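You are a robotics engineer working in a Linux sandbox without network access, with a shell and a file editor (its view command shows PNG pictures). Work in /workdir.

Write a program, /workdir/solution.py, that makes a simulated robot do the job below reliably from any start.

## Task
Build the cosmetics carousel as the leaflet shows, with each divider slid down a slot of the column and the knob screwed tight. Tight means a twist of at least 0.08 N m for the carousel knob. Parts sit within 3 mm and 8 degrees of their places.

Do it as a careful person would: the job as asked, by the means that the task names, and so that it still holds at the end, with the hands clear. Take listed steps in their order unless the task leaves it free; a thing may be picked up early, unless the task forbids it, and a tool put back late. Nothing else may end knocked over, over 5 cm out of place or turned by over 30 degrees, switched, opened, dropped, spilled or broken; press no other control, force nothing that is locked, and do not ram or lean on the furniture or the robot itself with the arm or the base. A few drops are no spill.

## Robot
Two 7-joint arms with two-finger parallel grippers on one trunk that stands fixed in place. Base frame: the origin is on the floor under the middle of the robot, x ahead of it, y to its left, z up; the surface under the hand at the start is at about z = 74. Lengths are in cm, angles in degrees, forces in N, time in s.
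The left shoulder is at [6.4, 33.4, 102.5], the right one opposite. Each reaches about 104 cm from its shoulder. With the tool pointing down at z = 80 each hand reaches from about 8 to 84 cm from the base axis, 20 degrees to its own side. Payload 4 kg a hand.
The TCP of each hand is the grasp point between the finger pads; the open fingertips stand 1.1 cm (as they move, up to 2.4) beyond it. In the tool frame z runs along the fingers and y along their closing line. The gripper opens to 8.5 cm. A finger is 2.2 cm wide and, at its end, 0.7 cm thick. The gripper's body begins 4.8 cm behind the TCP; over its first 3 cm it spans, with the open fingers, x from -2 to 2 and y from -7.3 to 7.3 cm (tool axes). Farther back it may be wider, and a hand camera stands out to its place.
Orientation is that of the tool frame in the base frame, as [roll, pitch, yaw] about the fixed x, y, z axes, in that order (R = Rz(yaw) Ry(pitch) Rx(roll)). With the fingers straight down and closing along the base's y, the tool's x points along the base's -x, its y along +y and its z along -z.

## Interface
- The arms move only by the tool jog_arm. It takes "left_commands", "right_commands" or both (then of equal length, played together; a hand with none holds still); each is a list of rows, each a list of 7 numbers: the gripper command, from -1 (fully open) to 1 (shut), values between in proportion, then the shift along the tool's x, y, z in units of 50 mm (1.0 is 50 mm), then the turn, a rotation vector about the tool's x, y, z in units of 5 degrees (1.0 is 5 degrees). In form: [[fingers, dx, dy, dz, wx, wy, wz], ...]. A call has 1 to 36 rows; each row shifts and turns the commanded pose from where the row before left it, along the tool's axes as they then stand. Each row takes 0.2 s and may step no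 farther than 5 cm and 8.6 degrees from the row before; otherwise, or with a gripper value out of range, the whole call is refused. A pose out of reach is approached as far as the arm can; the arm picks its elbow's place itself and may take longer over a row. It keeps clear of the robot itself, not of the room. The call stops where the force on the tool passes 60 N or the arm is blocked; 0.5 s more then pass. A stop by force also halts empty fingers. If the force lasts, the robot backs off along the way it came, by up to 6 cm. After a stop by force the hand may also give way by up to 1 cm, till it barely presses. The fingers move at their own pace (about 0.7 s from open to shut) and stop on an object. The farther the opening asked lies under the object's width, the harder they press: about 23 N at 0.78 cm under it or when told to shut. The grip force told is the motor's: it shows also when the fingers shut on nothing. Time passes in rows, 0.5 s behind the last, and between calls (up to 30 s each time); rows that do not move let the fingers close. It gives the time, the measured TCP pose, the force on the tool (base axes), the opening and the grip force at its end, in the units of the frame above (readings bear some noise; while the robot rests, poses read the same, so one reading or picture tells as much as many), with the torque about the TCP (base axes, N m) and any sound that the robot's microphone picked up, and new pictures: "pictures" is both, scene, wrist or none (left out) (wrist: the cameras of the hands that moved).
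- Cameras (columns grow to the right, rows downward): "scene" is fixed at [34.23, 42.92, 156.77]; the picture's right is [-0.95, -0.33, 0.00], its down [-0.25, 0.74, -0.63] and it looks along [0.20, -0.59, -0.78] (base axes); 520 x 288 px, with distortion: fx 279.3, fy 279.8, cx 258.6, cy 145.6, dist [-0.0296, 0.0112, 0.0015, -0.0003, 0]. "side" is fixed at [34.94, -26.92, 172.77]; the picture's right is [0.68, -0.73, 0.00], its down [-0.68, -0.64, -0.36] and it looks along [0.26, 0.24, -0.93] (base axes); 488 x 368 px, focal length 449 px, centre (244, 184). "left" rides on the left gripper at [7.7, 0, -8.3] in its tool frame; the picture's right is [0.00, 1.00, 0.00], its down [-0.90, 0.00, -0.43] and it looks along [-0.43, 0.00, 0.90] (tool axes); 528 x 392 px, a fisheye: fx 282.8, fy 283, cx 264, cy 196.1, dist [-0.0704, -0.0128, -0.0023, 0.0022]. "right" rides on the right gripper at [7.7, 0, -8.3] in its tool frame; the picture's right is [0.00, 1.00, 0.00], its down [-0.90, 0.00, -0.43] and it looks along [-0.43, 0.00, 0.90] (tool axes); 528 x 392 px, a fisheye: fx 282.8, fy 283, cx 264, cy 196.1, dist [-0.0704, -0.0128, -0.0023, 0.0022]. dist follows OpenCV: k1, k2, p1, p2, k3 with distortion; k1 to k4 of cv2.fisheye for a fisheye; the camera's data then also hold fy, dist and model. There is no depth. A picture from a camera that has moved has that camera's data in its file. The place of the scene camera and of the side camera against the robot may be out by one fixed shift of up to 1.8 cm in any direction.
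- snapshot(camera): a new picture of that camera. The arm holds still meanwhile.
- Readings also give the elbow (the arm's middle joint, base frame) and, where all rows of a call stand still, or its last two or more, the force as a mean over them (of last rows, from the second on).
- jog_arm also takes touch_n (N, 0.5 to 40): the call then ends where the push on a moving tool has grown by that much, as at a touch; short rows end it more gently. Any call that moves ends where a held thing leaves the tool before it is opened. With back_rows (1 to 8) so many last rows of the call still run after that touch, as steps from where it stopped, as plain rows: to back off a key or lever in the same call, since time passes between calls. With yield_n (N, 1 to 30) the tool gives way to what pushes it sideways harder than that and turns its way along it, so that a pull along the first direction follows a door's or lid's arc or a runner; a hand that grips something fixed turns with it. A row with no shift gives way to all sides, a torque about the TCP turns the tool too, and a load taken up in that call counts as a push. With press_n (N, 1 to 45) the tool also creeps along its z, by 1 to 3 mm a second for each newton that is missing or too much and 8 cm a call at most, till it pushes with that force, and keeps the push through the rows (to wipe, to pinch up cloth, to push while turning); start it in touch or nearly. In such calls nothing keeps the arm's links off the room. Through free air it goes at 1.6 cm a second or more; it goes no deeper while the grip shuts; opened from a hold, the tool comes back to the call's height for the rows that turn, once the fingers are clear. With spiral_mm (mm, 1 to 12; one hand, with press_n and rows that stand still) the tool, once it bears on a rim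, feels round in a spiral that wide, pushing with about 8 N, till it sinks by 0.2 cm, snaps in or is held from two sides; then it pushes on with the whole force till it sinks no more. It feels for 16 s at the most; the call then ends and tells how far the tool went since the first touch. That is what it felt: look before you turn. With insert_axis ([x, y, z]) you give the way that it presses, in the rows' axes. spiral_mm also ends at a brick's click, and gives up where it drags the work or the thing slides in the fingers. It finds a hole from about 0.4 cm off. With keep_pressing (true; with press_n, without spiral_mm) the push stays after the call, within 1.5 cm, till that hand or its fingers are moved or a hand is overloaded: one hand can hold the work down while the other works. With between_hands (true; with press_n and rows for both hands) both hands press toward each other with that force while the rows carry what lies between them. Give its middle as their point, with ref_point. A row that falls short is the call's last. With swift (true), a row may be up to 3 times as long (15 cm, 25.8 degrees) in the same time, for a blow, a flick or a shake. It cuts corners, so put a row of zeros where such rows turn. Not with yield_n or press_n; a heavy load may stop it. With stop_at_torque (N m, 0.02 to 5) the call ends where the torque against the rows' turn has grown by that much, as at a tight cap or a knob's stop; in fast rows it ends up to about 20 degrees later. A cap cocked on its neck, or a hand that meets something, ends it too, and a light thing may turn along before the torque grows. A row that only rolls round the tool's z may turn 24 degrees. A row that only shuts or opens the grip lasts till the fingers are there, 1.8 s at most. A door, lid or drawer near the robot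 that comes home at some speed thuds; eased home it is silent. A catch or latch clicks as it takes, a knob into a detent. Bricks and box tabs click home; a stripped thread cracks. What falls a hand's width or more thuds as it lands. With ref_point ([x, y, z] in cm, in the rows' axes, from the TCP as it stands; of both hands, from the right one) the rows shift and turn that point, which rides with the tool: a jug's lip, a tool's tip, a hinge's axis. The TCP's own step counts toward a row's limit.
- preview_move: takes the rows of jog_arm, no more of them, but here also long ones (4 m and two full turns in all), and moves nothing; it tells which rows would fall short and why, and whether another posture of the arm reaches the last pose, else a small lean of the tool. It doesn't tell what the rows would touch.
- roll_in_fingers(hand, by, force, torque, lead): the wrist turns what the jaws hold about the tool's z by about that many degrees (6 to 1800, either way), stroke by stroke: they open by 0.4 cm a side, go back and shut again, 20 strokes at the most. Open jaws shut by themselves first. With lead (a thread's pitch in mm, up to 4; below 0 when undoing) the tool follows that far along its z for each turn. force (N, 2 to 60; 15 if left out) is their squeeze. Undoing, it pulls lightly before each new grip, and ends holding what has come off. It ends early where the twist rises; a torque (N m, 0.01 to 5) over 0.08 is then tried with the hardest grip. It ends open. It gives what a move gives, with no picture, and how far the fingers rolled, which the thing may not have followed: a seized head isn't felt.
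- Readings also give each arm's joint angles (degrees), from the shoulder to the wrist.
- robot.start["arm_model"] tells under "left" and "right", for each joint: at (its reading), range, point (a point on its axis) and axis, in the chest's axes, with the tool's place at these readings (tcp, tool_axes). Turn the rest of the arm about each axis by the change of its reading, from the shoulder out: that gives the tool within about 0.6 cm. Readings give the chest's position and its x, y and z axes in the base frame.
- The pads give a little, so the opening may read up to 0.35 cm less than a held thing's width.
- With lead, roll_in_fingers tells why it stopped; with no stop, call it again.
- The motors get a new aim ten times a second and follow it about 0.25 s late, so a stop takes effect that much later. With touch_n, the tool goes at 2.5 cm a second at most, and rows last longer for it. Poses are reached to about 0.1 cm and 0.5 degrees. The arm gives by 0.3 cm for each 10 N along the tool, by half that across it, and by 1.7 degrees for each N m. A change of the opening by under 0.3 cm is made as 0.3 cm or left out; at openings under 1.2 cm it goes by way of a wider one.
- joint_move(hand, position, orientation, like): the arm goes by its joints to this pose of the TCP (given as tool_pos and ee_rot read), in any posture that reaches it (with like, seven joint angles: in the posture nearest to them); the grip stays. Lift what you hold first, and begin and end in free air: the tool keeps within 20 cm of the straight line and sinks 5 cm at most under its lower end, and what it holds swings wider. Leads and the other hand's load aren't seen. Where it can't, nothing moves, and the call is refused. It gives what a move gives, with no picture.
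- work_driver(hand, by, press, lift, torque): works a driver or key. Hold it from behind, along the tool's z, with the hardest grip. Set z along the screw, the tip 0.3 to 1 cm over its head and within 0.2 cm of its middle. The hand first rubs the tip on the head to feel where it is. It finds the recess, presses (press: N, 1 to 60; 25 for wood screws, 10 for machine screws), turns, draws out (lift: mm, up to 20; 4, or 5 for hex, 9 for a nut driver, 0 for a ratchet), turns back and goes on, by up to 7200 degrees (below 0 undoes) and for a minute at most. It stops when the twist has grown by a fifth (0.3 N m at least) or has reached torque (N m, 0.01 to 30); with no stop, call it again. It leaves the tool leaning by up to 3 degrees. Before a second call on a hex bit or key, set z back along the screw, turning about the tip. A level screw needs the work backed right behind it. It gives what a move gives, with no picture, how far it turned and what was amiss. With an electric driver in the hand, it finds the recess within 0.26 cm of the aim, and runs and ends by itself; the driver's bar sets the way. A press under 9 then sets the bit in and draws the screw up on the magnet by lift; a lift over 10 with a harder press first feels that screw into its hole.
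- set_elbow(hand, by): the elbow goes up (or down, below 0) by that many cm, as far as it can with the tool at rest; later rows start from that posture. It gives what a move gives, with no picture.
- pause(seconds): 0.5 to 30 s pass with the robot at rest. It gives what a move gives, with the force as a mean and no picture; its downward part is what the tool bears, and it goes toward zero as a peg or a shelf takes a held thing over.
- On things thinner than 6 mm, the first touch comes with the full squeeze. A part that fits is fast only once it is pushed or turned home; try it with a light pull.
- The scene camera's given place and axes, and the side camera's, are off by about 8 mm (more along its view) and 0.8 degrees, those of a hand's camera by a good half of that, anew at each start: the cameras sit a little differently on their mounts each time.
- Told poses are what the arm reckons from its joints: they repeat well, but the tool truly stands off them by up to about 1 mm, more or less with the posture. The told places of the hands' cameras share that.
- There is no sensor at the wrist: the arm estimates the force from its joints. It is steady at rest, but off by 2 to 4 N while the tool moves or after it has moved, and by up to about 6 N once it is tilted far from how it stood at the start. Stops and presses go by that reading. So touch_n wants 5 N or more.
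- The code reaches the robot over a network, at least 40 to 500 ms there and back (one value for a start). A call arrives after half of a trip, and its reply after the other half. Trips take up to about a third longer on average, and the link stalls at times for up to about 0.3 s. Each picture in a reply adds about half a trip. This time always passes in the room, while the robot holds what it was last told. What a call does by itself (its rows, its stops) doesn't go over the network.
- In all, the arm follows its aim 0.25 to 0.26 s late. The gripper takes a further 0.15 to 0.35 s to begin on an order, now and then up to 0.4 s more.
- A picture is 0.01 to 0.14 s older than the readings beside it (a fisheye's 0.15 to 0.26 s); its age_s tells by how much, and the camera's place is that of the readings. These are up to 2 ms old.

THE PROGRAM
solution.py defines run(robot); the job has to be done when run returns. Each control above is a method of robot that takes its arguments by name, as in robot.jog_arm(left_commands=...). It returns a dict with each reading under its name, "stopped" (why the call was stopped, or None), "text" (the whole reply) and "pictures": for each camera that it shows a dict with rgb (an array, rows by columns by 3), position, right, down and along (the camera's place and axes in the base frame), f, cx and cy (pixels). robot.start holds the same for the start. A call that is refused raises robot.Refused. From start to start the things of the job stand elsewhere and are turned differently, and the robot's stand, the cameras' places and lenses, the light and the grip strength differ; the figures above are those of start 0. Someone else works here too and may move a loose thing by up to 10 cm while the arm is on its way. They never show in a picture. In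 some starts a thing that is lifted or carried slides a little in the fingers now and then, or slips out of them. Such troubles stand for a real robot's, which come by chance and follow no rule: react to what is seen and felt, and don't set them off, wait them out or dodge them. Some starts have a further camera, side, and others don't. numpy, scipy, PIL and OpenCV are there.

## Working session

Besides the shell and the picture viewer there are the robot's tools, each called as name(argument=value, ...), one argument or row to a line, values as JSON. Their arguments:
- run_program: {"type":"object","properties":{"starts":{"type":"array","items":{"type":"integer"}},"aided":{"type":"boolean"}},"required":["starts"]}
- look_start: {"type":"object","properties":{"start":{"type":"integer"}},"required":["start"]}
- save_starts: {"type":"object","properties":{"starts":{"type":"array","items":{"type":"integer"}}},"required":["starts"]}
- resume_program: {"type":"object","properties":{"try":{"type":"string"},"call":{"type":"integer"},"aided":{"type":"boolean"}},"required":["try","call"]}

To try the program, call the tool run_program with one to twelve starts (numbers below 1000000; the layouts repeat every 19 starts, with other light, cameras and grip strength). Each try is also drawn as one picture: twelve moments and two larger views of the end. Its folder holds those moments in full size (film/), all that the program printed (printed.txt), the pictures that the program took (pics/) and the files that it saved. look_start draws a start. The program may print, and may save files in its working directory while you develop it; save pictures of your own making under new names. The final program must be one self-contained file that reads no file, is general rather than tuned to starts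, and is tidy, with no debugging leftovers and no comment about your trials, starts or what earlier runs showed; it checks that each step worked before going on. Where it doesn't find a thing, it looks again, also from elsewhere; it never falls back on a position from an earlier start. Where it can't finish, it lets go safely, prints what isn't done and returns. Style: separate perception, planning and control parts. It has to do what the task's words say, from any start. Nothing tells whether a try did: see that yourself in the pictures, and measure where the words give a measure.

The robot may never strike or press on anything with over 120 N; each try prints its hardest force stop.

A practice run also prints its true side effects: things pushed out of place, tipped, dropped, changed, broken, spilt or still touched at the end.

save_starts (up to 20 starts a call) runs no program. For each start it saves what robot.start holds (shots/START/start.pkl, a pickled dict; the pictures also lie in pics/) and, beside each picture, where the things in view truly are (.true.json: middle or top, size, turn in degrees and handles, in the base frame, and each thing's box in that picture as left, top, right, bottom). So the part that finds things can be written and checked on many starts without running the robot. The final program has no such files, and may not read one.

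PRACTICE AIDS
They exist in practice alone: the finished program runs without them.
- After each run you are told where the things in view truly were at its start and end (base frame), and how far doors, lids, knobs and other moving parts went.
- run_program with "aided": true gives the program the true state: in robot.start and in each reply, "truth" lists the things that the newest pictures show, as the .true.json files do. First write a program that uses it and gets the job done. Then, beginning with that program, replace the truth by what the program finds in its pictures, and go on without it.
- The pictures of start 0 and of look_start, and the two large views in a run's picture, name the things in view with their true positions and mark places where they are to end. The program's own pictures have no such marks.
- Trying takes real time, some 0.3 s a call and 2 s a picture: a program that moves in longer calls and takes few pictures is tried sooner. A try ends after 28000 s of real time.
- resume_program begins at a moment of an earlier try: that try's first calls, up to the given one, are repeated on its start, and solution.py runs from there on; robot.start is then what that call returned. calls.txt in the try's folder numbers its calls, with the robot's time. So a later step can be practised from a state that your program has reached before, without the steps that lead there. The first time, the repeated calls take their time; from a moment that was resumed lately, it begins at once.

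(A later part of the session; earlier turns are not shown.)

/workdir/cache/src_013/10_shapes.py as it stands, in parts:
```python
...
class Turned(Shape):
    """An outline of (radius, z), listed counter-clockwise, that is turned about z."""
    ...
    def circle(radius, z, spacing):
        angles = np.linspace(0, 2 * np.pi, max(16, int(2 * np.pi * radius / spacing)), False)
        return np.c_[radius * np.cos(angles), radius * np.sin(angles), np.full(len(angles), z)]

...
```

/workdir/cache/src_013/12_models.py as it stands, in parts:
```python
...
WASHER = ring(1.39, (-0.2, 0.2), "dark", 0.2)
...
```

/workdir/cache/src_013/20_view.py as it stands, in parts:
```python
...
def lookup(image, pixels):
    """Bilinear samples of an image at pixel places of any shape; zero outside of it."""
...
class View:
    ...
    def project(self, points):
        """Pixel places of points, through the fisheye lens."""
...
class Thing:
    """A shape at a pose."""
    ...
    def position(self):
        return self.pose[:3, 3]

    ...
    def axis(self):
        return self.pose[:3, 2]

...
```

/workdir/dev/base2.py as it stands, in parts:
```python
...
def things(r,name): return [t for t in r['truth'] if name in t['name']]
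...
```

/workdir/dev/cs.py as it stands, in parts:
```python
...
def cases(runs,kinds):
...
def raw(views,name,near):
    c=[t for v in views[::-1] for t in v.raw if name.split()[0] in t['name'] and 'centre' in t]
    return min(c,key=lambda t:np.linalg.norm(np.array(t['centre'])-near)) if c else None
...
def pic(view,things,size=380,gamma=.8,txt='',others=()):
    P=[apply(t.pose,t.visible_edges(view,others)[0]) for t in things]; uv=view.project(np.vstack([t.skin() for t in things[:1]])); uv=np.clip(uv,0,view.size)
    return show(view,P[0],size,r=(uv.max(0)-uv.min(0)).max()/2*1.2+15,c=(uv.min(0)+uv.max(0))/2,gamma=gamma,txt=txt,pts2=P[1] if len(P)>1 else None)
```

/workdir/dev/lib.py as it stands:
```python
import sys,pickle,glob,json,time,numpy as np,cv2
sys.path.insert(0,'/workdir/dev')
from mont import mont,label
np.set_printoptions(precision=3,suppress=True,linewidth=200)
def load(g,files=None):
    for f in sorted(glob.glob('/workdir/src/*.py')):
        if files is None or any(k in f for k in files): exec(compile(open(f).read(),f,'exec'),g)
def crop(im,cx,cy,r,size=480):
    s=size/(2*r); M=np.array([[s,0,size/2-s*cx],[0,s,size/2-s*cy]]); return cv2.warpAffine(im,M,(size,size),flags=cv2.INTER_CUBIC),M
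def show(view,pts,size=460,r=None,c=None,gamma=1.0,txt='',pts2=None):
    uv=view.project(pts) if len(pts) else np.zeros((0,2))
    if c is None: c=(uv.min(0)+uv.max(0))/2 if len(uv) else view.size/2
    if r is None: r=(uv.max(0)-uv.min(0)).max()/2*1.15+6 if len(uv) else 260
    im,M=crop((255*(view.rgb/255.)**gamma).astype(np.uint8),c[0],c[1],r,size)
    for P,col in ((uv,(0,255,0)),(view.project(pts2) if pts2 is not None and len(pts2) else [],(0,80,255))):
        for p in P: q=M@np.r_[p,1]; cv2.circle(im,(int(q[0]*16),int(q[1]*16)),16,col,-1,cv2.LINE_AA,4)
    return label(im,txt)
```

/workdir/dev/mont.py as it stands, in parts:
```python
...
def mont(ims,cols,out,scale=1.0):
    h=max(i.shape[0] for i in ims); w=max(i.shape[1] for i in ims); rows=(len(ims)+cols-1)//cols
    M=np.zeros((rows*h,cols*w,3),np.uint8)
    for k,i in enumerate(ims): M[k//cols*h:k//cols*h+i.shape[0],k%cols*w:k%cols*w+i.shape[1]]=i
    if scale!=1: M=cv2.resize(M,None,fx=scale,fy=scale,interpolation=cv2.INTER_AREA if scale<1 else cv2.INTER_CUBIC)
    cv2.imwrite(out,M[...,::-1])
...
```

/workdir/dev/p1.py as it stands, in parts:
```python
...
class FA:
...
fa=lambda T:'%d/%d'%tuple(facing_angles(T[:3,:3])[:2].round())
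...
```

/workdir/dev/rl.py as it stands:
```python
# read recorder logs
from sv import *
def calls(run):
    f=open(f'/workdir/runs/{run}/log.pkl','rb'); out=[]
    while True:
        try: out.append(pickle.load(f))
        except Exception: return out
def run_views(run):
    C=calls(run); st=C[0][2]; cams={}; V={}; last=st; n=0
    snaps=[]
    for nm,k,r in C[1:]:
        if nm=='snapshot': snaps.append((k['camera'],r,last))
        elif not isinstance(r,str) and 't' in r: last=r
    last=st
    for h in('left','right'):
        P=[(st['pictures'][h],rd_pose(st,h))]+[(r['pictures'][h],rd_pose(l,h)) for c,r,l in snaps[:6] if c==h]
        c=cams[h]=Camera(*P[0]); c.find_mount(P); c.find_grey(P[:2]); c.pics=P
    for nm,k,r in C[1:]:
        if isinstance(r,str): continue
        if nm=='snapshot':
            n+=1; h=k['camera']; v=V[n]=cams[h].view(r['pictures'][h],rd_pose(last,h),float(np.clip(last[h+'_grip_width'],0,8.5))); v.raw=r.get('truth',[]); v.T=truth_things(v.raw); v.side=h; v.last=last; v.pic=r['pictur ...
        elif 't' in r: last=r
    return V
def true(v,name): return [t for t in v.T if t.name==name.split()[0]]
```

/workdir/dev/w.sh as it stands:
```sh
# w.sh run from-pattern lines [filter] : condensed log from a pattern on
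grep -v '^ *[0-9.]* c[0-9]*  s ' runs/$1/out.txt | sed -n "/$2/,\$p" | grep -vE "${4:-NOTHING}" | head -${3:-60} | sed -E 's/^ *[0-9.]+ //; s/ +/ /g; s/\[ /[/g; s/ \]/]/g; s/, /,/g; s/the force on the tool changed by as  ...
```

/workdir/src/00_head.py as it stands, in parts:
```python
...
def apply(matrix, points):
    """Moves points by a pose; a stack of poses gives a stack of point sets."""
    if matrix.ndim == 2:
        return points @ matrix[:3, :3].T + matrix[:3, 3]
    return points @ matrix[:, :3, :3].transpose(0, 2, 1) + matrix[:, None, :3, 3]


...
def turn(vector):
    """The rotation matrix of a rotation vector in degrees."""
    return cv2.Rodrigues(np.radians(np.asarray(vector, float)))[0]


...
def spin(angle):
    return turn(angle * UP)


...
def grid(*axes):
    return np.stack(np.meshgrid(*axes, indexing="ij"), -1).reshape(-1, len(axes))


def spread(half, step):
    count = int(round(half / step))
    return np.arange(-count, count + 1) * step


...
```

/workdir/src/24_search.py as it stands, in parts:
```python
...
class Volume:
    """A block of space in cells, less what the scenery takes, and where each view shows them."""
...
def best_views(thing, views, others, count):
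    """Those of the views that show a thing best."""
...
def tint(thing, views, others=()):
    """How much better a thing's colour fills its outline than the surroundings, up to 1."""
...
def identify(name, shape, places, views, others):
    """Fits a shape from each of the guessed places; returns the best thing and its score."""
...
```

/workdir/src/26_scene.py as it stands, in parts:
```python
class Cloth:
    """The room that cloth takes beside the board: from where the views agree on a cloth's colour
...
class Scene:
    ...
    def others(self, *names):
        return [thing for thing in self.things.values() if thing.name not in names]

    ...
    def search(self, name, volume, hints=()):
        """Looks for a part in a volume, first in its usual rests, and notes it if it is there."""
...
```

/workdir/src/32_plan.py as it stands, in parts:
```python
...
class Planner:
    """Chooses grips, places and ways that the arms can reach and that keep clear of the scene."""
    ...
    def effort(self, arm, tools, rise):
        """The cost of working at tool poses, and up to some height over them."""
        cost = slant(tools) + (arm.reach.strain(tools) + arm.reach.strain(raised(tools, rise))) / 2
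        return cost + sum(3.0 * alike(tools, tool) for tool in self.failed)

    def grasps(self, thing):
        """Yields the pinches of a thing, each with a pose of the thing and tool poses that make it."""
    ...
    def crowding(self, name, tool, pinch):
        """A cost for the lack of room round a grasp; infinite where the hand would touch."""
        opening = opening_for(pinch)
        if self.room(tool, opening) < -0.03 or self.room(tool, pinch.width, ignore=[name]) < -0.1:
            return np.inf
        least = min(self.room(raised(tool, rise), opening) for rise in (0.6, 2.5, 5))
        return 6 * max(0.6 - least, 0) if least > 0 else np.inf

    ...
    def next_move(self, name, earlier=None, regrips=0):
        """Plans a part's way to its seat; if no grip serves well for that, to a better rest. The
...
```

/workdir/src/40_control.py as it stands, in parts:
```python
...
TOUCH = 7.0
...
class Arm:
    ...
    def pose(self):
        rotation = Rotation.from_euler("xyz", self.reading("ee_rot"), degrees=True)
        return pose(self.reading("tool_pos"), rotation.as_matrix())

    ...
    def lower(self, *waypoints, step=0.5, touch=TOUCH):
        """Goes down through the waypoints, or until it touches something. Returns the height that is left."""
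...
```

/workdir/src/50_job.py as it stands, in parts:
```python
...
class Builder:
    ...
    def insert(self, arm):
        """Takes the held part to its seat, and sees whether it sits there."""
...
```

```bash
cd /workdir; sh dev/w.sh 014_start39 'INJECT DROP divider 1' 400 'look #| . jog_ . [0-9]+  \[|lower left|hand d|rod True|aim seat|HUNT' 170 | awk '{k=$1 $2; if(k==pk && $2=="id"){last=$0} else {if(last)print last; last=""; if($2=="id") last=$0; else print}; pk=k}' | sed -n '1,22p;48,100p' | sed -E 's/ j \[[^]]*\]//; s/.insert_axis.*\]\}//'
```

```text
c199 INJECT DROP divider 1 8
c200 TROUBLE dropped on purpose
c208 id 0.34 divider 1 [40.34 -3.57 80.44] tilt77.2 az136 yaw32.7 TRUE [40.3,-3.6,80.5] y-149.0 t75
c208 plan divider 1 None
c214 id 0.41 divider 1 [40.4 -3.51 80.61] tilt75.9 az137 yaw31.7 TRUE [40.3,-3.6,80.5] y-149.0 t75
c214 TROUBLE there is no room or reach to grip the divider 1
c216 ===== divider 2 real 733
c216 plan divider 2 right [60.12 -9.94 83.87] [0.4 -0. 0.] final=True
c220 id 0.51 divider 2 [59.76 -9.94 79.43] tilt2.1 az-165 yaw-0.2 TRUE [59.6,-10.0,79.3] y-180.0 t0
c220 plan divider 2 right [60.26 -9.94 83.93] [-0.1 -0. -0.] final=True
c222 r 8 T [60.25,-9.94,83.88] F [0.8,-0.9,-1.0] w 2.65 
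c224 INJECT DROP divider 2 5
c225 TROUBLE dropped on purpose
c233 id 0.39 divider 2 [54.15 -4.09 77.28] tilt89.1 az-108 yaw161.5 TRUE [53.9,-4.1,77.4] y162.0 t90
c233 plan divider 2 None
c239 id 0.38 divider 2 [54.03 -4.07 77.47] tilt89.8 az-108 yaw-18.2 TRUE [53.9,-4.1,77.4] y162.0 t90
c239 TROUBLE there is no room or reach to grip the divider 2
c241 ===== divider 3 real 805
c241 plan divider 3 right [60.15 -28.02 83.74] [-0.2 -0. -0.] final=True
c245 id 0.58 divider 3 [59.67 -27.97 79.38] tilt0.8 az-178 yaw-0.3 TRUE [59.6,-28.0,79.3] y-180.0 t0
c245 plan divider 3 right [60.17 -27.97 83.88] [-0.3 -0. 0.] final=True
c247 r 8 T [60.19,-27.99,83.92] F [-0.6,1.9,-0.3] w 2.65 
c315 l 16 T [48.4,1.94,93.23] F [1.2,0.3,-1.2] w 6.8 
c317 l 10 {'touch_n': 12.0} [48.39,1.9,89.9] F [-1.1,-0.1,-2.1] w 6.8 
c322 shows True [48.45 0.05 81.3] TRUE [48.5,0.2,81.3] y2.0 t0
c322 ===== divider 1 real 1044
c322 plan divider 1 None
c322 DRAG ('left','[39.67 -4.24 83.81] [45. 25. -0.]',array([-0.,-8.,0.]))
c325 l 16 T [39.61,-4.3,83.79] F [-0.2,-1.1,1.3] w 0.24 stopped in row 14 (left hand): TOUCH
c326 l 5 T [39.72,-4.25,83.06] F [-0.7,-0.5,1.0] w 0.24 
c327 l 18 {'press_n': 8.0, [39.77,-12.11,79.16] F [-0.8,-1.3,1.1] w 0.24 j [67 56 2 72 -156 -
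c330 . join l 0 {'position': [50.0,23.4796688,107.0],'orientation': [180.0,0.0,0.0],'like': [0,25,0,80,0,75,0]} [50.03,23.5,107.0] F [-0.4,0.2,2.0] w 0.24 j [12 19 0 78 0
c336 id 0.47 divider 1 [41.27 -3.69 80.02] tilt75.9 az146 yaw46.2 TRUE [41.2,-3.8,80.1] y-134.0 t76
c336 TROUBLE there is no room or reach to grip the divider 1
c338 ===== divider 2 real 1181
c338 plan divider 2 right [54.37 -5.24 78.55] [71.8 0. 32.6] final=False
c344 id 0.49 divider 2 [53.87 -4. 77.3] tilt88.7 az-108 yaw-19.1 TRUE [53.9,-4.0,77.3] y161.0 t90
c344 plan divider 2 None
c344 DRAG ('left','[53.87 -4. 80.36] [-45. -0. 0.]',array([3.46,2. ,0.]))
c349 l 15 T [54.0,-4.02,80.75] F [2.5,-0.5,2.2] w 0.35 stopped in row 12 (left hand): TOUCH
c350 l 7 T [53.89,-3.97,80.06] F [1.1,-0.5,3.5] w 0.35 stopped in row 7 (left hand): TOUCH
c351 l 5 T [54.04,-4.08,79.93] F [1.7,-0.3,8.2] w 0.35 
c352 l 11 {'press_n': 8.0, [57.34,-1.97,78.56] F [-1.5,-0.3,0.1] w 0.41 j [30 57 -10 64 9 5
c359 id 0.51 divider 2 [55.26 -3.24 75.26] tilt90.3 az-111 yaw-21.0 TRUE [55.3,-3.2,75.2] y159.0 t90
c359 TROUBLE there is no room or reach to grip the divider 2
c361 ===== divider 1 real 1317
c361 plan divider 1 None
c361 DRAG ('left','[40.54 -4.42 83.08] [45. 25. -0.]',array([-0.,-8.,0.]))
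c364 l 15 T [40.45,-4.52,82.82] F [-1.6,-2.7,0.1] w 0.27 stopped in row 14 (left hand): TOUCH
c365 l 5 T [40.47,-4.53,82.81] F [-2.3,-1.2,-0.6] w 0.27 stopped in row 4 (left hand): TOUCH
c366 l 18 {'press_n': 8.0, [40.39,-12.53,79.37] F [-0.4,-1.4,-1.2] w 0.27 j [73 56 16 71 11 6
c373 id 0.44 divider 1 [40.79 -3.64 80.14] tilt75.2 az144 yaw42.4 TRUE [40.9,-3.6,80.1] y-136.0 t75
c373 TROUBLE there is no room or reach to grip the divider 1
c375 ===== divider 2 real 1402
c375 plan divider 2 None
c375 DRAG ('left','[55.26 -4.91 77.9] [-90. -0. 0.]',array([6.93,4. ,0.]))
c378 l 15 T [55.32,-4.96,80.77] F [0.5,0.5,0.6] w 0.24 stopped in row 6 (left hand): TOUCH
c379 l 13 T [55.26,-4.99,80.38] F [-0.5,0.2,-0.2] w 0.24 stopped in row 5 (left hand): TOUCH
c380 l 12 T [55.54,-5.06,79.68] F [-0.1,-0.5,0.2] w 0.24 stopped in row 6 (left hand): TOUCH
c381 l 10 T [55.34,-4.93,77.88] F [-0.8,2.1,2.0] w 0.24 stopped in row 8 (left hand): TOUCH
c382 l 18 {'press_n': 8.0, [62.15,-1.25,77.89] F [-3.5,-0.2,7.8] w 0.03 j [23 64 -21 53 
c389 id 0.61 divider 2 [60.45 -0.17 75.23] tilt89.7 az72 yaw-18.4 TRUE [60.4,-0.2,75.2] y161.0 t90
c389 TROUBLE there is no room or reach to grip the divider 2
c391 ===== divider 1 real 1474
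c391 plan divider 1 None
c391 DRAG ('left','[40.07 -4.37 83.25] [45. 25. -0.]',array([-0.,-8.,0.]))
c394 l 15 T [40.03,-4.47,82.61] F [-1.4,-2.2,4.7] w 0.24 
c395 l 18 {'press_n': 8.0, [40.09,-12.33,79.23] F [-1.1,-1.7,-0.4] w 0.24 j [73 56 15 71 13
c402 id 0.46 divider 1 [40.79 -3.55 80.28] tilt74.1 az144 yaw43.4 TRUE [40.8,-3.5,80.1] y-137.0 t75
c402 TROUBLE there is no room or reach to grip the divider 1
c404 ===== divider 2 real 1551
c404 plan divider 2 left [61.72 3.69 76.82] [-108.9 55. 0.6] final=True
c408 id 0.56 divider 2 [60.45 -0.21 75.21] tilt90.7 az71 yaw-18.7 TRUE [60.4,-0.2,75.2] y161.0 t90
c408 plan divider 2 left [61.71 3.65 76.88] [-110.6 55. 2.4] final=True
c410 l 8 T [61.77,3.62,76.85] F [0.4,1.4,-0.1] w 8.53 
```

```bash
cd /workdir; cat > dev/pc.py <<'E'
# planner on recorded states
from cs import *
from p1 import FA,fa
def state(run,call,redo=True):
    c=[c for c in cases([run],['search']) if c['call']==call][-1]; S=c['scene']; V=run_views(run); st=calls(run)[0][2]
    S.survey_views=[V[i] for i in range(1,7)]; cams={v.side:v.cam for v in V.values()}
    S.scenery=[S.things['leaflet'],Cloth(S.survey_views,S.things['board'])]
    th=S.search(c['name'],Volume(c['views'],c['low'],c['high']+.01,c['cell'],S.scenery))
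    arms=[FA(h,st,cams[h]) for h in('left','right')]
    return S,Planner(S,arms),th,c['views']
if __name__=='__main__':
  ims=[]
  for run,call in eval(sys.argv[1]):
    S,PL,th,vs=state('014_start%d'%run,call); print(run,call,th.position.round(1),'zrow',th.pose[2,:3].round(2)); n=collections.Counter()
    ims.append(pic(best_views(th,vs,[],1)[0],[th],400,txt=str(call)))
    for pinch,place,tools in PL.grasps(th):
        for t in tools:
            e=min(PL.effort(a,t,6) for a in PL.arms); cr=PL.crowding(th.name,t,pinch); n[pinch.width,e<20,cr<99]+=1
    t0=time.time(); p=PL.next_move(th.name); print('  ',dict(n),p and (p.arm.side,fa(p.tool),p.pinch.anchor,p.goal.final),round(time.time()-t0,1))
  mont(ims,4,'v/a.png')
E
grep -B3 'no room' runs/014_start40/out.txt | grep ' id ' | awk '{print $2}' | paste -sd' '; python3 dev/pc.py "[(39,214),(39,239),(39,359),(39,389),(39,494),(40,230),(40,349),(40,503)]"
```

```text
c230 c230 c230 c349 c349 c503 c503 c503 c533 c533 c533 c546 c546 c546 c554 c554 c554 c560 c560 c560 c568 c568 c568
39 214 [40.4 -3.5 80.6] zrow [ 0.72 -0.65  0.24]
   {} None 0.3
39 239 [54.  -4.1 77.5] zrow [-0.54  0.84  0.  ]
   {(6.8, np.True_, False): 67, (6.8, np.False_, False): 16, (6.8, np.True_, True): 5} ('right', '72/0', (0, 0, 1), False) 0.4
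39 359 [55.3 -3.2 75.3] zrow [ 0.01  1.   -0.01]
   {(6.8, np.True_, False): 80, (6.8, np.False_, False): 8} None 1.3
39 389 [60.4 -0.2 75.2] zrow [ 0.01 -1.    0.  ]
   {(6.8, np.True_, False): 21, (6.8, np.True_, True): 62, (6.8, np.False_, False): 5} ('left', '-109/55', (0, 0, 3.6), True) 0.0
39 494 [53.6 -5.2 79.7] zrow [0.34 0.79 0.51]
   {(0.3, np.True_, False): 157, (0.3, np.False_, False): 57, (0.3, np.False_, True): 5, (0.3, np.True_, True): 1} ('right', '12/-40', (5.05, 0, 0), True) 0.6
40 230 [ 55.5 -17.   79.3] zrow [ 0.01 -0.19  0.98]
   {(0.4, np.True_, False): 30, (0.4, np.False_, False): 14, (6.8, np.True_, False): 88} None 1.5
40 349 [ 59.7 -34.3  80.3] zrow [0.03 0.04 1.  ]
   {(0.4, np.True_, True): 8, (0.4, np.False_, True): 14, (6.8, np.True_, True): 44, (6.8, np.True_, False): 44, (0.4, np.False_, False): 15, (0.4, np.True_, False): 7} ('right', '2/-12', (0.5, 0, 3.15), True) 0.0
40 503 [51.1 -3.5 74.1] zrow [0.26 0.92 0.28]
   {(2.7, np.True_, False): 84, (2.7, np.False_, False): 26} None 0.9
```

View /workdir/v/a.png

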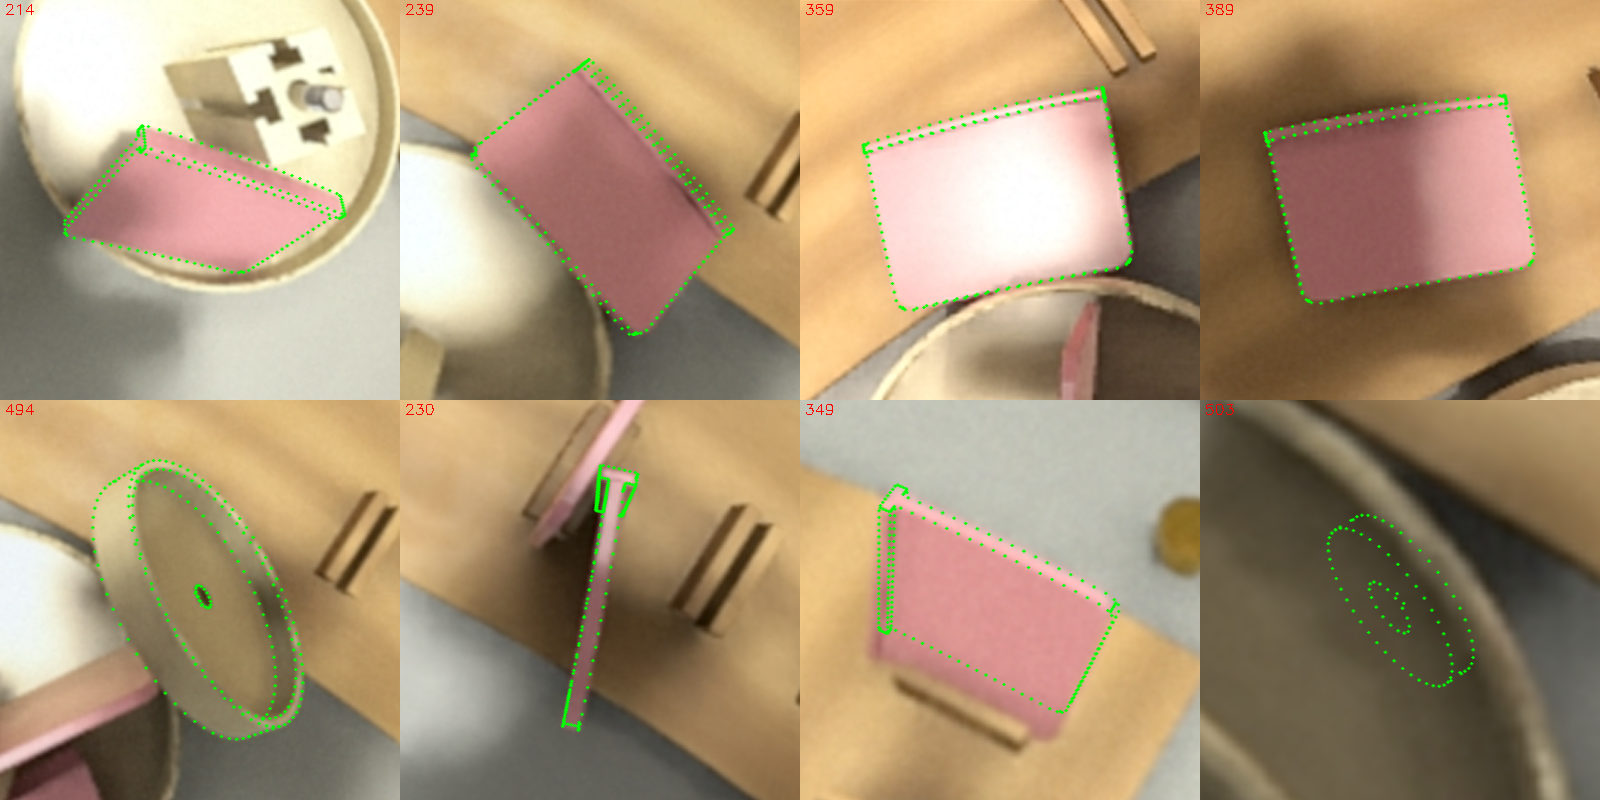

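```bash
cd /workdir; cat > dev/l.sh <<'E'
# l.sh run from to : condensed log between call numbers
awk -v a=$2 -v b=$3 '{n=substr($2,2)+0; if(n>=a && n<=b) print}' runs/$1/out.txt | grep -vE "look #|${4:-. jog_ . [0-9]+  \[.*[^d]..........$}|lower left|rod True|aim seat|HUNT" | sed -E 's/^ *[0-9.]+ //; s/ +/ /g; s/\[ /[/g; s/ \]/]/g; s/, /,/g; s/stopped in row.*the force on the tool changed.*/TOUCH/; s/\{.touch_n.: 7.0\}/T/; s/\. jog_ //; s/ j \[[^]]*\]//; s/.insert_axis[^}]*\}//' | awk '{k=$1 $2; if($2=="id"){ if(k!=pk && last) print last; if(k!=pk||$3>bs){last=$0;bs=$3} } else {if(last)print last; last=""; print}; pk=k}' | cut -c1-170
E
sh dev/l.sh 014_start40 70 84 ' . jog_ . ([2-9]|[0-9][0-9])  \['; echo; sh dev/l.sh 014_start40 308 376 ' . jog_ . ([2-9]|[0-9][0-9])  \['; echo; sh dev/l.sh 014_start40 488 533 ' . jog_ . ([0-9]+)  \['
```

```text
c70 shows True [43.99 -0.03 76.05] TRUE [44.0,0.0,76.0] y-132.0 t0
c70 ===== large dish real 340
c70 plan large dish left [66.88 28.71 77.96] [-9.4 -0. 0.] final=True
c74 id 0.26 large dish [65.5 20.52 76.08] tilt0.5 az163 yaw-0.0 TRUE [71.6,15.0,76.0] y90.0 t0
c74 plan large dish left [65.99 28.84 78.03] [-3.4 -0. 0.] final=True
c76 l 8 T [65.96,28.85,77.98] F [1.0,1.8,0.2] w 2.52 
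c77 l 1 [65.96,28.84,77.98] F [-0.2,0.3,-0.9] w 0.0 
c77 TROUBLE the fingers missed the large dish
c78 l 1 [65.96,28.84,77.98] F [-0.2,0.3,-0.9] w 2.48 
c80 plan large dish left [65.99 28.84 78.03] [-3.4 -0. 0.] final=True
c84 id 0.60 large dish [71.61 14.92 76.06] tilt0.5 az117 yaw-0.2 TRUE [71.6,15.0,76.0] y90.0 t0
c84 plan large dish left [71.99 23.24 78.01] [-2.6 -0. 0.] final=True

c308 INJECT DROP divider 4 2
c309 TROUBLE dropped on purpose
c317 id 0.31 divider 4 [55.47 -14.32 76.5] tilt91.2 az93 yaw-176.3 TRUE [55.2,-14.4,76.1] y-176.0 t92
c317 plan divider 4 left [54.74 -10.76 77.87] [-86.3 -0. 19.7] final=False
c323 id 0.51 divider 4 [55.15 -14.48 76.22] tilt91.2 az94 yaw4.3 TRUE [55.2,-14.4,76.1] y-176.0 t92
c323 plan divider 4 left [54.03 -10.95 78.13] [-85.7 -0. 24.1] final=False
c325 l 7 T [53.98,-10.93,78.15] F [-2.0,-1.1,0.1] w 8.48 
c326 l 1 [53.81,-11.13,78.38] F [-4.1,-1.0,2.4] w 0.0 
c326 TROUBLE the fingers missed the divider 4
c327 l 1 [53.82,-11.13,78.36] F [-1.6,0.5,-2.0] w 8.53 
c329 plan divider 4 left [54.03 -10.95 78.13] [-85.7 -0. 24.1] final=False
c333 id 0.49 divider 4 [54.91 -14.41 76.14] tilt89.1 az89 yaw-1.0 TRUE [54.9,-14.3,76.0] y179.0 t90
c333 plan divider 4 left [54. -10.91 78.32] [-86. -11. 24.4] final=False
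c335 l 8 T [54.02,-10.96,78.37] F [0.2,-1.9,-1.0] w 8.53 
c336 l 1 [53.92,-11.03,78.53] F [-2.6,-3.2,1.2] w 0.0 
c336 TROUBLE the fingers missed the divider 4
c337 l 1 [54.05,-10.93,78.37] F [-1.1,-1.8,-1.7] w 8.53 
c339 plan divider 4 left [54. -10.91 78.32] [-86. -11. 24.4] final=False
c343 id 0.50 divider 4 [55.17 -13.99 76.2] tilt84.3 az79 yaw-13.7 TRUE [55.2,-13.9,76.1] y166.0 t85
c343 plan divider 4 None
c349 id 0.42 divider 4 [59.69 -34.34 80.34] tilt2.9 az-129 yaw1.1 TRUE [59.6,-33.7,80.1] y-180.0 t11
c349 TROUBLE there is no room or reach to grip the divider 4
c351 ===== divider 2 real 1095
c351 plan divider 2 left [55.63 -15.99 83.7] [20.6 0. -11.2] final=True
c355 id 0.49 divider 2 [55.21 -13.91 76.23] tilt86.1 az78 yaw-13.5 TRUE [55.2,-13.9,76.1] y166.0 t85
c355 plan divider 2 right [53.37 -17.57 78.37] [-81.7 -40.4 31.6] final=True
c361 id 0.63 divider 2 [55.22 -13.94 76.11] tilt84.4 az78 yaw-14.0 TRUE [55.2,-13.9,76.1] y166.0 t85
c361 plan divider 2 right [53.33 -17.56 78.35] [-82.4 -40.5 31.3] final=True
c363 r 8 T [53.34,-17.52,78.35] F [-1.4,-1.1,-2.0] w 8.48 
c364 r 1 [53.35,-17.52,78.37] F [-1.4,-1.4,-2.0] w 0.0 
c364 TROUBLE the fingers missed the divider 2
c366 r 1 [53.34,-17.52,78.37] F [-1.3,-1.3,-2.0] w 8.48 
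c367 plan divider 2 right [53.33 -17.56 78.35] [-82.4 -40.5 31.3] final=True
c369 . join r 0 {'position': [50.0,-23.413404,107.0],'orientation': [180.0,0.0,0.0],'like': [0,25,0,80,0,75,0]} [49.98,-23.48,107.0] F [-0.4,-1.1,0.6] w 8.48 TEXT 
c373 id 0.63 divider 2 [55.18 -13.99 76.08] tilt84.9 az80 yaw-12.6 TRUE [55.1,-13.9,76.1] y167.0 t85
c373 plan divider 2 right [53.35 -17.66 78.37] [-80.9 -40.5 31.5] final=True
c375 r 8 T [53.34,-17.65,78.37] F [1.0,-3.2,-1.0] w 8.48 
c376 r 1 [53.34,-17.66,78.38] F [1.1,-3.1,-0.9] w 0.0 
c376 TROUBLE the fingers missed the divider 2

c488 INJECT DROP washer 4
c489 TROUBLE dropped on purpose
c497 id 0.17 washer [52.01 -3.02 76.07] tilt73.3 az159 yaw-107.0 TRUE [68.0,-25.8,76.2] y92.0 t90
c497 plan washer None
c503 id 0.31 washer [51.13 -3.52 74.13] tilt73.7 az153 yaw-112.2 TRUE [68.0,-25.8,76.2] y92.0 t90
c503 TROUBLE there is no room or reach to grip the washer
c505 plan washer None
c505 DRAG None
c511 id 0.00 None TRUE [68.0,-25.8,76.2] y92.0 t90
c533 id 0.34 washer [79.97 35.39 76.02] tilt79.4 az-0 yaw89.7 TRUE [68.0,-25.8,76.2] y92.0 t90
c533 TROUBLE there is no room or reach to grip the washer
```

```bash
cd /workdir; cat > dev/t22.py <<'E'
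from cs import *
import sv
ims=[]
for c in cases(['014_start40'],['search']):
    if c['call'] in (497,533):
        S=c['scene']; vs=c['views']; th=Thing('washer',WASHER,pose([68,-25.8,76.25],spin(92)@turn([90,0,0])))
        o=S.others('washer')
        for a in range(0,180,45):
            t,s=identify('washer',WASHER,[pose([68,-25.8,76.25],spin(a)@turn([90,0,0]))],vs,o)
            if t: print(a,t.position.round(2),t.axis.round(2),round(s,2),round(tint(t,best_views(t,vs,[],4)),2))
            if t and s>.15: th=t
        for v in best_views(th,vs,[],4): ims.append(pic(v,[th],250,txt=c['id']))
        r=S.search('washer',Volume(vs,c['low'],c['high']+.01,c['cell'],S.scenery)); print(r.position,tint(r,best_views(r,vs,[],4)))
        for v in best_views(r,vs,[],3): ims.append(pic(v,[r],250,txt='false'))
        vs=vs[:3]
mont(ims,6,'v/a.png')
E
python3 dev/t22.py
```

```text
0 [ 67.96 -25.83  76.3 ] [ 0.01 -1.    0.02] 0.2 0.08
45 [ 67.96 -25.96  76.2 ] [ 0.18 -0.98  0.  ] 0.17 0.13
90 [ 69.45 -25.83  76.5 ] [0.96 0.27 0.01] 0.01 0.0
135 [ 67.93 -26.24  75.96] [ 0.37  0.93 -0.  ] 0.15 0.16
[52.005 -3.018 76.067] 0.12815895555555298
0 [ 67.97 -25.89  76.23] [ 0.01 -1.   -0.  ] 0.17 0.06
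45 [ 67.95 -25.92  76.2 ] [ 0.11 -0.99  0.  ] 0.15 0.06
90 [ 68.06 -25.37  76.34] [ 1.   -0.02  0.  ] 0.04 0.07
135 [ 67.97 -26.26  76.  ] [ 0.35  0.94 -0.  ] 0.1 0.05
[79.972 35.392 76.024] 0.21965973969416447
```

View /workdir/v/a.png

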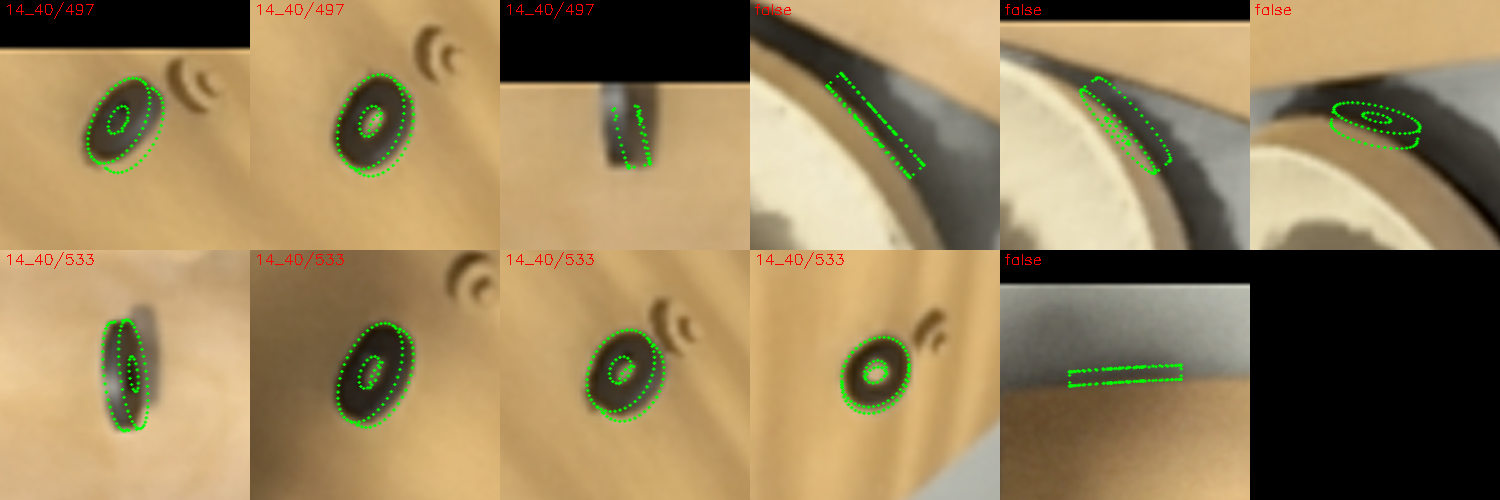

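```bash
cd /workdir; cat > dev/t22.py <<'E'
from cs import *
def hues(v,P):
    smooth=cv2.GaussianBlur(v.rgb.astype(np.float32),(0,0),.9); r,g,b=np.log((lookup(smooth,v.project(P))+4)/v.grey).T
    return np.percentile(np.c_[r-g+.45*(b-g),g-b,g],[15,50,85],axis=0).T.round(2).tolist()
for c in cases(['014_start40'],['search']):
    if c['call'] in (533,):
        th=Thing('washer',WASHER,pose([68,-25.85,76.25],turn([90,0,0])))
        for v in best_views(th,c['views'],[],4):
            P=apply(th.pose,Turned.circle(.9,.2*np.sign((v.eye-th.position)@th.axis),.2)); print(hues(v,P))
for c in cases(['014_start40','014_start39','013_start38','013_start43','013_start47'],['refind']):
    if c['name']=='washer':
        v=c['views'][-1]; t=raw([v],'washer',np.zeros(3))
        if t and t['tilt']%180==0: print(c['id'],hues(v,Turned.circle(.9,.2,.2)+t['centre']))
for c in cases(['014_start40'],['search']):
    if c['call']==497: print('shadow',[hues(v,np.array([52.6,-2.6,74.])+grid(spread(.3,.1),spread(.3,.1),[0])) for v in c['views']])
E
python3 dev/t22.py;  sh dev/l.sh 014_start39 404 434 ' . jog_ . ([0-9]+)  \['; sh dev/l.sh 014_start40 590 630 ' . jog_ . ([0-9]+)  \['
```

```text
[[0.08, 0.08, 0.09], [0.19, 0.3, 0.36], [-1.3, -1.18, -1.11]]
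[[0.08, 0.09, 0.1], [0.19, 0.24, 0.32], [-2.01, -1.94, -1.76]]
[[0.06, 0.08, 0.09], [0.3, 0.34, 0.45], [-1.51, -1.44, -1.31]]
[[0.04, 0.07, 0.08], [0.4, 0.48, 0.55], [-1.38, -1.3, -1.21]]
14_40/484 [[0.01, 0.02, 0.02], [-0.02, -0.01, 0.0], [-1.32, -0.72, -0.53]]
14_39/522 [[0.01, 0.02, 0.04], [-0.02, -0.01, 0.03], [-1.86, -1.15, -0.81]]
14_39/539 [[0.02, 0.03, 0.04], [-0.02, 0.0, 0.03], [-1.84, -1.58, -0.87]]
14_39/556 [[0.02, 0.03, 0.03], [-0.02, 0.0, 0.03], [-1.74, -1.35, -0.76]]
13_38/306 [[0.0, 0.02, 0.03], [-0.03, -0.02, -0.01], [-1.06, -0.83, -0.6]]
13_43/222 [[0.01, 0.02, 0.03], [-0.03, -0.02, 0.0], [-1.59, -0.88, -0.59]]
13_47/258 [[0.0, 0.02, 0.04], [-0.02, 0.0, 0.02], [-1.74, -1.7, -1.14]]
shadow [[[0.02, 0.03, 0.06], [0.02, 0.07, 0.23], [-0.94, -0.5, -0.24]], [[0.0, 0.01, 0.03], [0.01, 0.02, 0.04], [-0.93, -0.49, -0.38]], [[0.02, 0.03, 0.05], [0.05, 0.12, 0.26], [-0.98, -0.59, -0.27]]]
c404 ===== divider 2 real 1551
c404 plan divider 2 left [61.72 3.69 76.82] [-108.9 55. 0.6] final=True
c408 id 0.56 divider 2 [60.45 -0.21 75.21] tilt90.7 az71 yaw-18.7 TRUE [60.4,-0.2,75.2] y161.0 t90
c408 plan divider 2 left [61.71 3.65 76.88] [-110.6 55. 2.4] final=True
c410 l 8 T [61.77,3.62,76.85] F [0.4,1.4,-0.1] w 8.53 
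c413 TROUBLE the divider 2 slipped out of the fingers
c422 id 0.46 divider 2 [47.39 -2.68 81.38] tilt0.1 az-77 yaw139.5 TRUE [47.4,-2.7,81.3] y-41.0 t0
c422 plan divider 2 None
c422 DRAG ('left','[47.39 -2.68 88.21] [-90. -0. 0.]',array([8.,0.,0.]))
c425 l 15 T [47.54,-2.68,88.2] F [0.3,1.0,2.6] w 0.27 TOUCH
c426 l 6 T [47.44,-2.7,88.19] F [-0.7,1.0,1.5] w 0.24 TOUCH
c427 l 18 {'press_n': 8.0, [55.39,-2.68,85.5] F [-0.9,0.0,0.5] w 0.32 
c434 id 0.46 divider 2 [47.51 -2.49 81.41] tilt0.1 az169 yaw144.6 TRUE [47.5,-2.5,81.3] y-35.0 t0
c434 TROUBLE there is no room or reach to grip the divider 2
c593 id 0.40 knob [51.17 -33.58 75.43] tilt0.2 az159 yaw0.2 TRUE [51.2,-33.6,75.5] y169.0 t0
c593 plan knob right [51.17 -33.58 77.32] [-5.7 -0. 0.] final=True
c595 r 7 T [51.21,-33.53,77.31] F [0.3,-3.1,0.7] w 5.04 
c599 hand d[-0.03 -0. -0.02] rot[-0.1 -0.1 -0.] world [39.5 -5.99 90.76] t0 TRUE [39.5,-5.9,90.8] y-141.0 t0
c601 hand d[-0.01 0. 0.02] rot[-0. 0.1 -0.] world [42.4 -1.62 90.74] t0 TRUE [42.5,-1.5,90.8] y-141.0 t1
c601 turn column [44.02 -0.04 81.4] tilt0.0 az0 yaw90.0 TRUE [44.0,0.0,81.4] y-1.0 t0
c603 hand d[0. -0. 0.01] rot[-0. 0.1 0.] world [44.06 -0.06 90.93] t0 TRUE [44.1,0.0,91.0] y-141.0 t0
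c604 r 15 T [44.11,0.02,91.13] F [-0.6,-2.4,0.6] w 2.76 TOUCH
c605 r 6 T [44.12,0.03,91.14] F [-0.6,-2.4,1.1] w 2.76 TOUCH
c606 hand d[0.01 -0. -0.02] rot[-0. -0.2 0.] world [44.07 -0.01 89.28] t0 TRUE [44.1,0.1,89.3] y-141.0 t0
c606 TROUBLE the knob didn't go in
c610 hand d[-0.01 0. 0.01] rot[-0. -0. -0.] world [39.46 -6. 90.79] t0 TRUE [39.5,-5.9,90.8] y-141.0 t0
c612 hand d[-0. 0. 0.01] rot[0.1 0.1 0.] world [42.5 -1.55 90.8] t0 TRUE [42.6,-1.5,90.8] y-141.0 t0
c612 turn column [44.02 -0.02 81.4] tilt0.0 az0 yaw90.0 TRUE [44.0,0.0,81.4] y-1.0 t0
c614 hand d[0. -0.01 0.] rot[-0.1 0. 0.] world [43.98 0.03 90.87] t0 TRUE [44.0,0.1,90.9] y-141.0 t0
c615 r 14 T [44.01,0.02,91.12] F [-0.2,-2.0,1.0] w 2.76 TOUCH
c616 r 6 T [44.0,0.02,91.12] F [0.3,-2.3,1.3] w 2.76 TOUCH
c617 hand d[0.02 0.01 -0.04] rot[-0. -0.1 0.] world [43.96 -0.02 89.28] t0 TRUE [44.0,0.1,89.3] y-141.0 t0
c617 TROUBLE the knob didn't go in
c621 hand d[-0.02 -0. 0.03] rot[-0. -0. -0.] world [39.47 -6.04 90.71] t0 TRUE [39.5,-5.9,90.8] y-141.0 t0
c623 hand d[-0.01 -0. 0.02] rot[0. 0.1 0.] world [42.48 -1.49 90.83] t0 TRUE [42.6,-1.4,90.9] y-141.0 t0
c623 turn column [44.02 -0.05 81.4] tilt0.0 az0 yaw90.0 TRUE [44.0,0.0,81.4] y-1.0 t0
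c625 hand d[0.01 -0.01 -0.01] rot[-0. 0.1 -0.] world [44.07 -0.16 90.87] t0 TRUE [44.2,-0.1,90.9] y-141.0 t0
c626 r 14 T [44.03,-0.04,90.88] F [-1.6,1.0,0.1] w 2.76 TOUCH
c627 r 5 T [44.03,-0.04,90.88] F [-1.2,-0.5,0.2] w 2.76 TOUCH
c628 hand d[0. 0. -0.02] rot[0. -0.2 0.] world [43.96 -0.08 89.02] t0 TRUE [44.0,0.0,89.0] y-141.0 t0
c628 READY TO ROLL
c628 END real 2159
```

```bash
cd /workdir; grep -A1 INJECT runs/014_start40/out.txt | grep -v '^--' | sed -E 's/ +/ /g' | cut -c1-62 | paste - -; grep -h 'w 6\.[78]' runs/014_start*/out.txt | grep -E "12\.0|left the" | sed -E 's/ +/ /g' | cut -c1-100; grep -c 'jog_ . 1 .*w 6\.[78]' runs/01[134]*/out.txt | grep -v ':0'; grep -i -h 'thud' runs/014_start40/calls.txt | head -3; python3 - <<'E'
import sys; sys.path.insert(0,'/workdir/dev')
from rl import *
for run in ('014_start40','014_start39'):
    for i,(n,k,r) in enumerate(calls(run)):
        if isinstance(r,dict) and 'text' in r and i:
            l=[x for x in r['text'].split('\n') if 'thud' in x or 'sound' in x.lower() or 'click' in x]
            if l: print(run[-2:],i,l[0][:60],end=' | ')
E
```

```text
 67.9 c38 INJECT DROP bearing 10	 71.6 c39 . jog_ l 15 [41.31, 0.33, 93.3] F [-1.4, 1.1, -2.3] 
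 160.6 c92 INJECT DROP large dish 2	 162.9 c93 . jog_ l 7 [63.81, 16.69, 94.39] F [-0.5, 1.0, -0.7
 221.6 c131 INJECT DROP column 6	 224.6 c132 . jog_ l 11 [36.61, 7.07, 97.54] F [0.9, 0.7, -1.2
 293.8 c172 INJECT DROP divider 1 8	 297.1 c173 . jog_ r 13 [37.26, -7.43, 98.19] F [0.3, -2.4, -0
 372.8 c215 INJECT DROP divider 2 8	 376.0 c216 . jog_ r 13 [53.98, -12.84, 98.27] F [-1.1, -2.3, 
 436.5 c248 INJECT DROP divider 3 3	 438.7 c249 . jog_ r 8 [53.7, -11.82, 96.47] F [0.5, -1.5, -1.
 539.7 c308 INJECT DROP divider 4 2	 541.8 c309 . jog_ r 7 [58.48, -25.09, 98.12] F [-0.2, -3.1, -
 804.6 c449 INJECT DROP small dish 1	 806.5 c450 . jog_ r 6 [50.27, -4.73, 89.97] F [1.0, -1.8, 0.4
 857.8 c488 INJECT DROP washer 4	 861.0 c489 . jog_ r 9 [53.32, -19.13, 91.56] F [1.2, -2.1, -0
1003.2 c580 INJECT DROP knob 2	1005.4 c581 . jog_ r 7 [44.19, -18.92, 89.19] F [0.5, -3.5, 0.
 504.8 c275 . jog_ r 10 {'touch_n': 12.0} [39.55, -1.63, 92.26] F [-1.7, 1.3, 2.8] w 6.8 j [ 40 38 4
 507.3 c276 . jog_ r 9 {'touch_n': 12.0} [39.53, -1.85, 89.62] F [-0.1, 1.7, -1.2] w 6.8 j [ 39 42 4
 582.4 c317 . jog_ l 10 {'touch_n': 12.0} [48.39, 1.9, 89.9] F [-1.1, -0.1, -2.1] w 6.8 j [-19 49 -3
 349.3 c200 . jog_ l 10 {'touch_n': 12.0} [39.71, 1.81, 89.66] F [-2.7, -0.2, -2.6] w 6.8 j [-32 58 
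 517.9 c293 . jog_ l 10 {'touch_n': 12.0} [42.25, -4.49, 89.9] F [0.2, -0.1, -0.3] w 6.8 j [ 61 39 -
runs/011_start29/out.txt:2
runs/014_start39/out.txt:3
runs/014_start40/out.txt:3
40 39 heard: thud | 40 132 heard: thud | 40 173 heard: thud | 40 216 heard: thud | 40 309 heard: thud | 40 489 heard: thud | 39 56 heard: thud | 39 159 heard: thud | 39 200 heard: thud | 39 290 heard: thud | 39 544 heard: thud | 39 584 heard: thud | 
```

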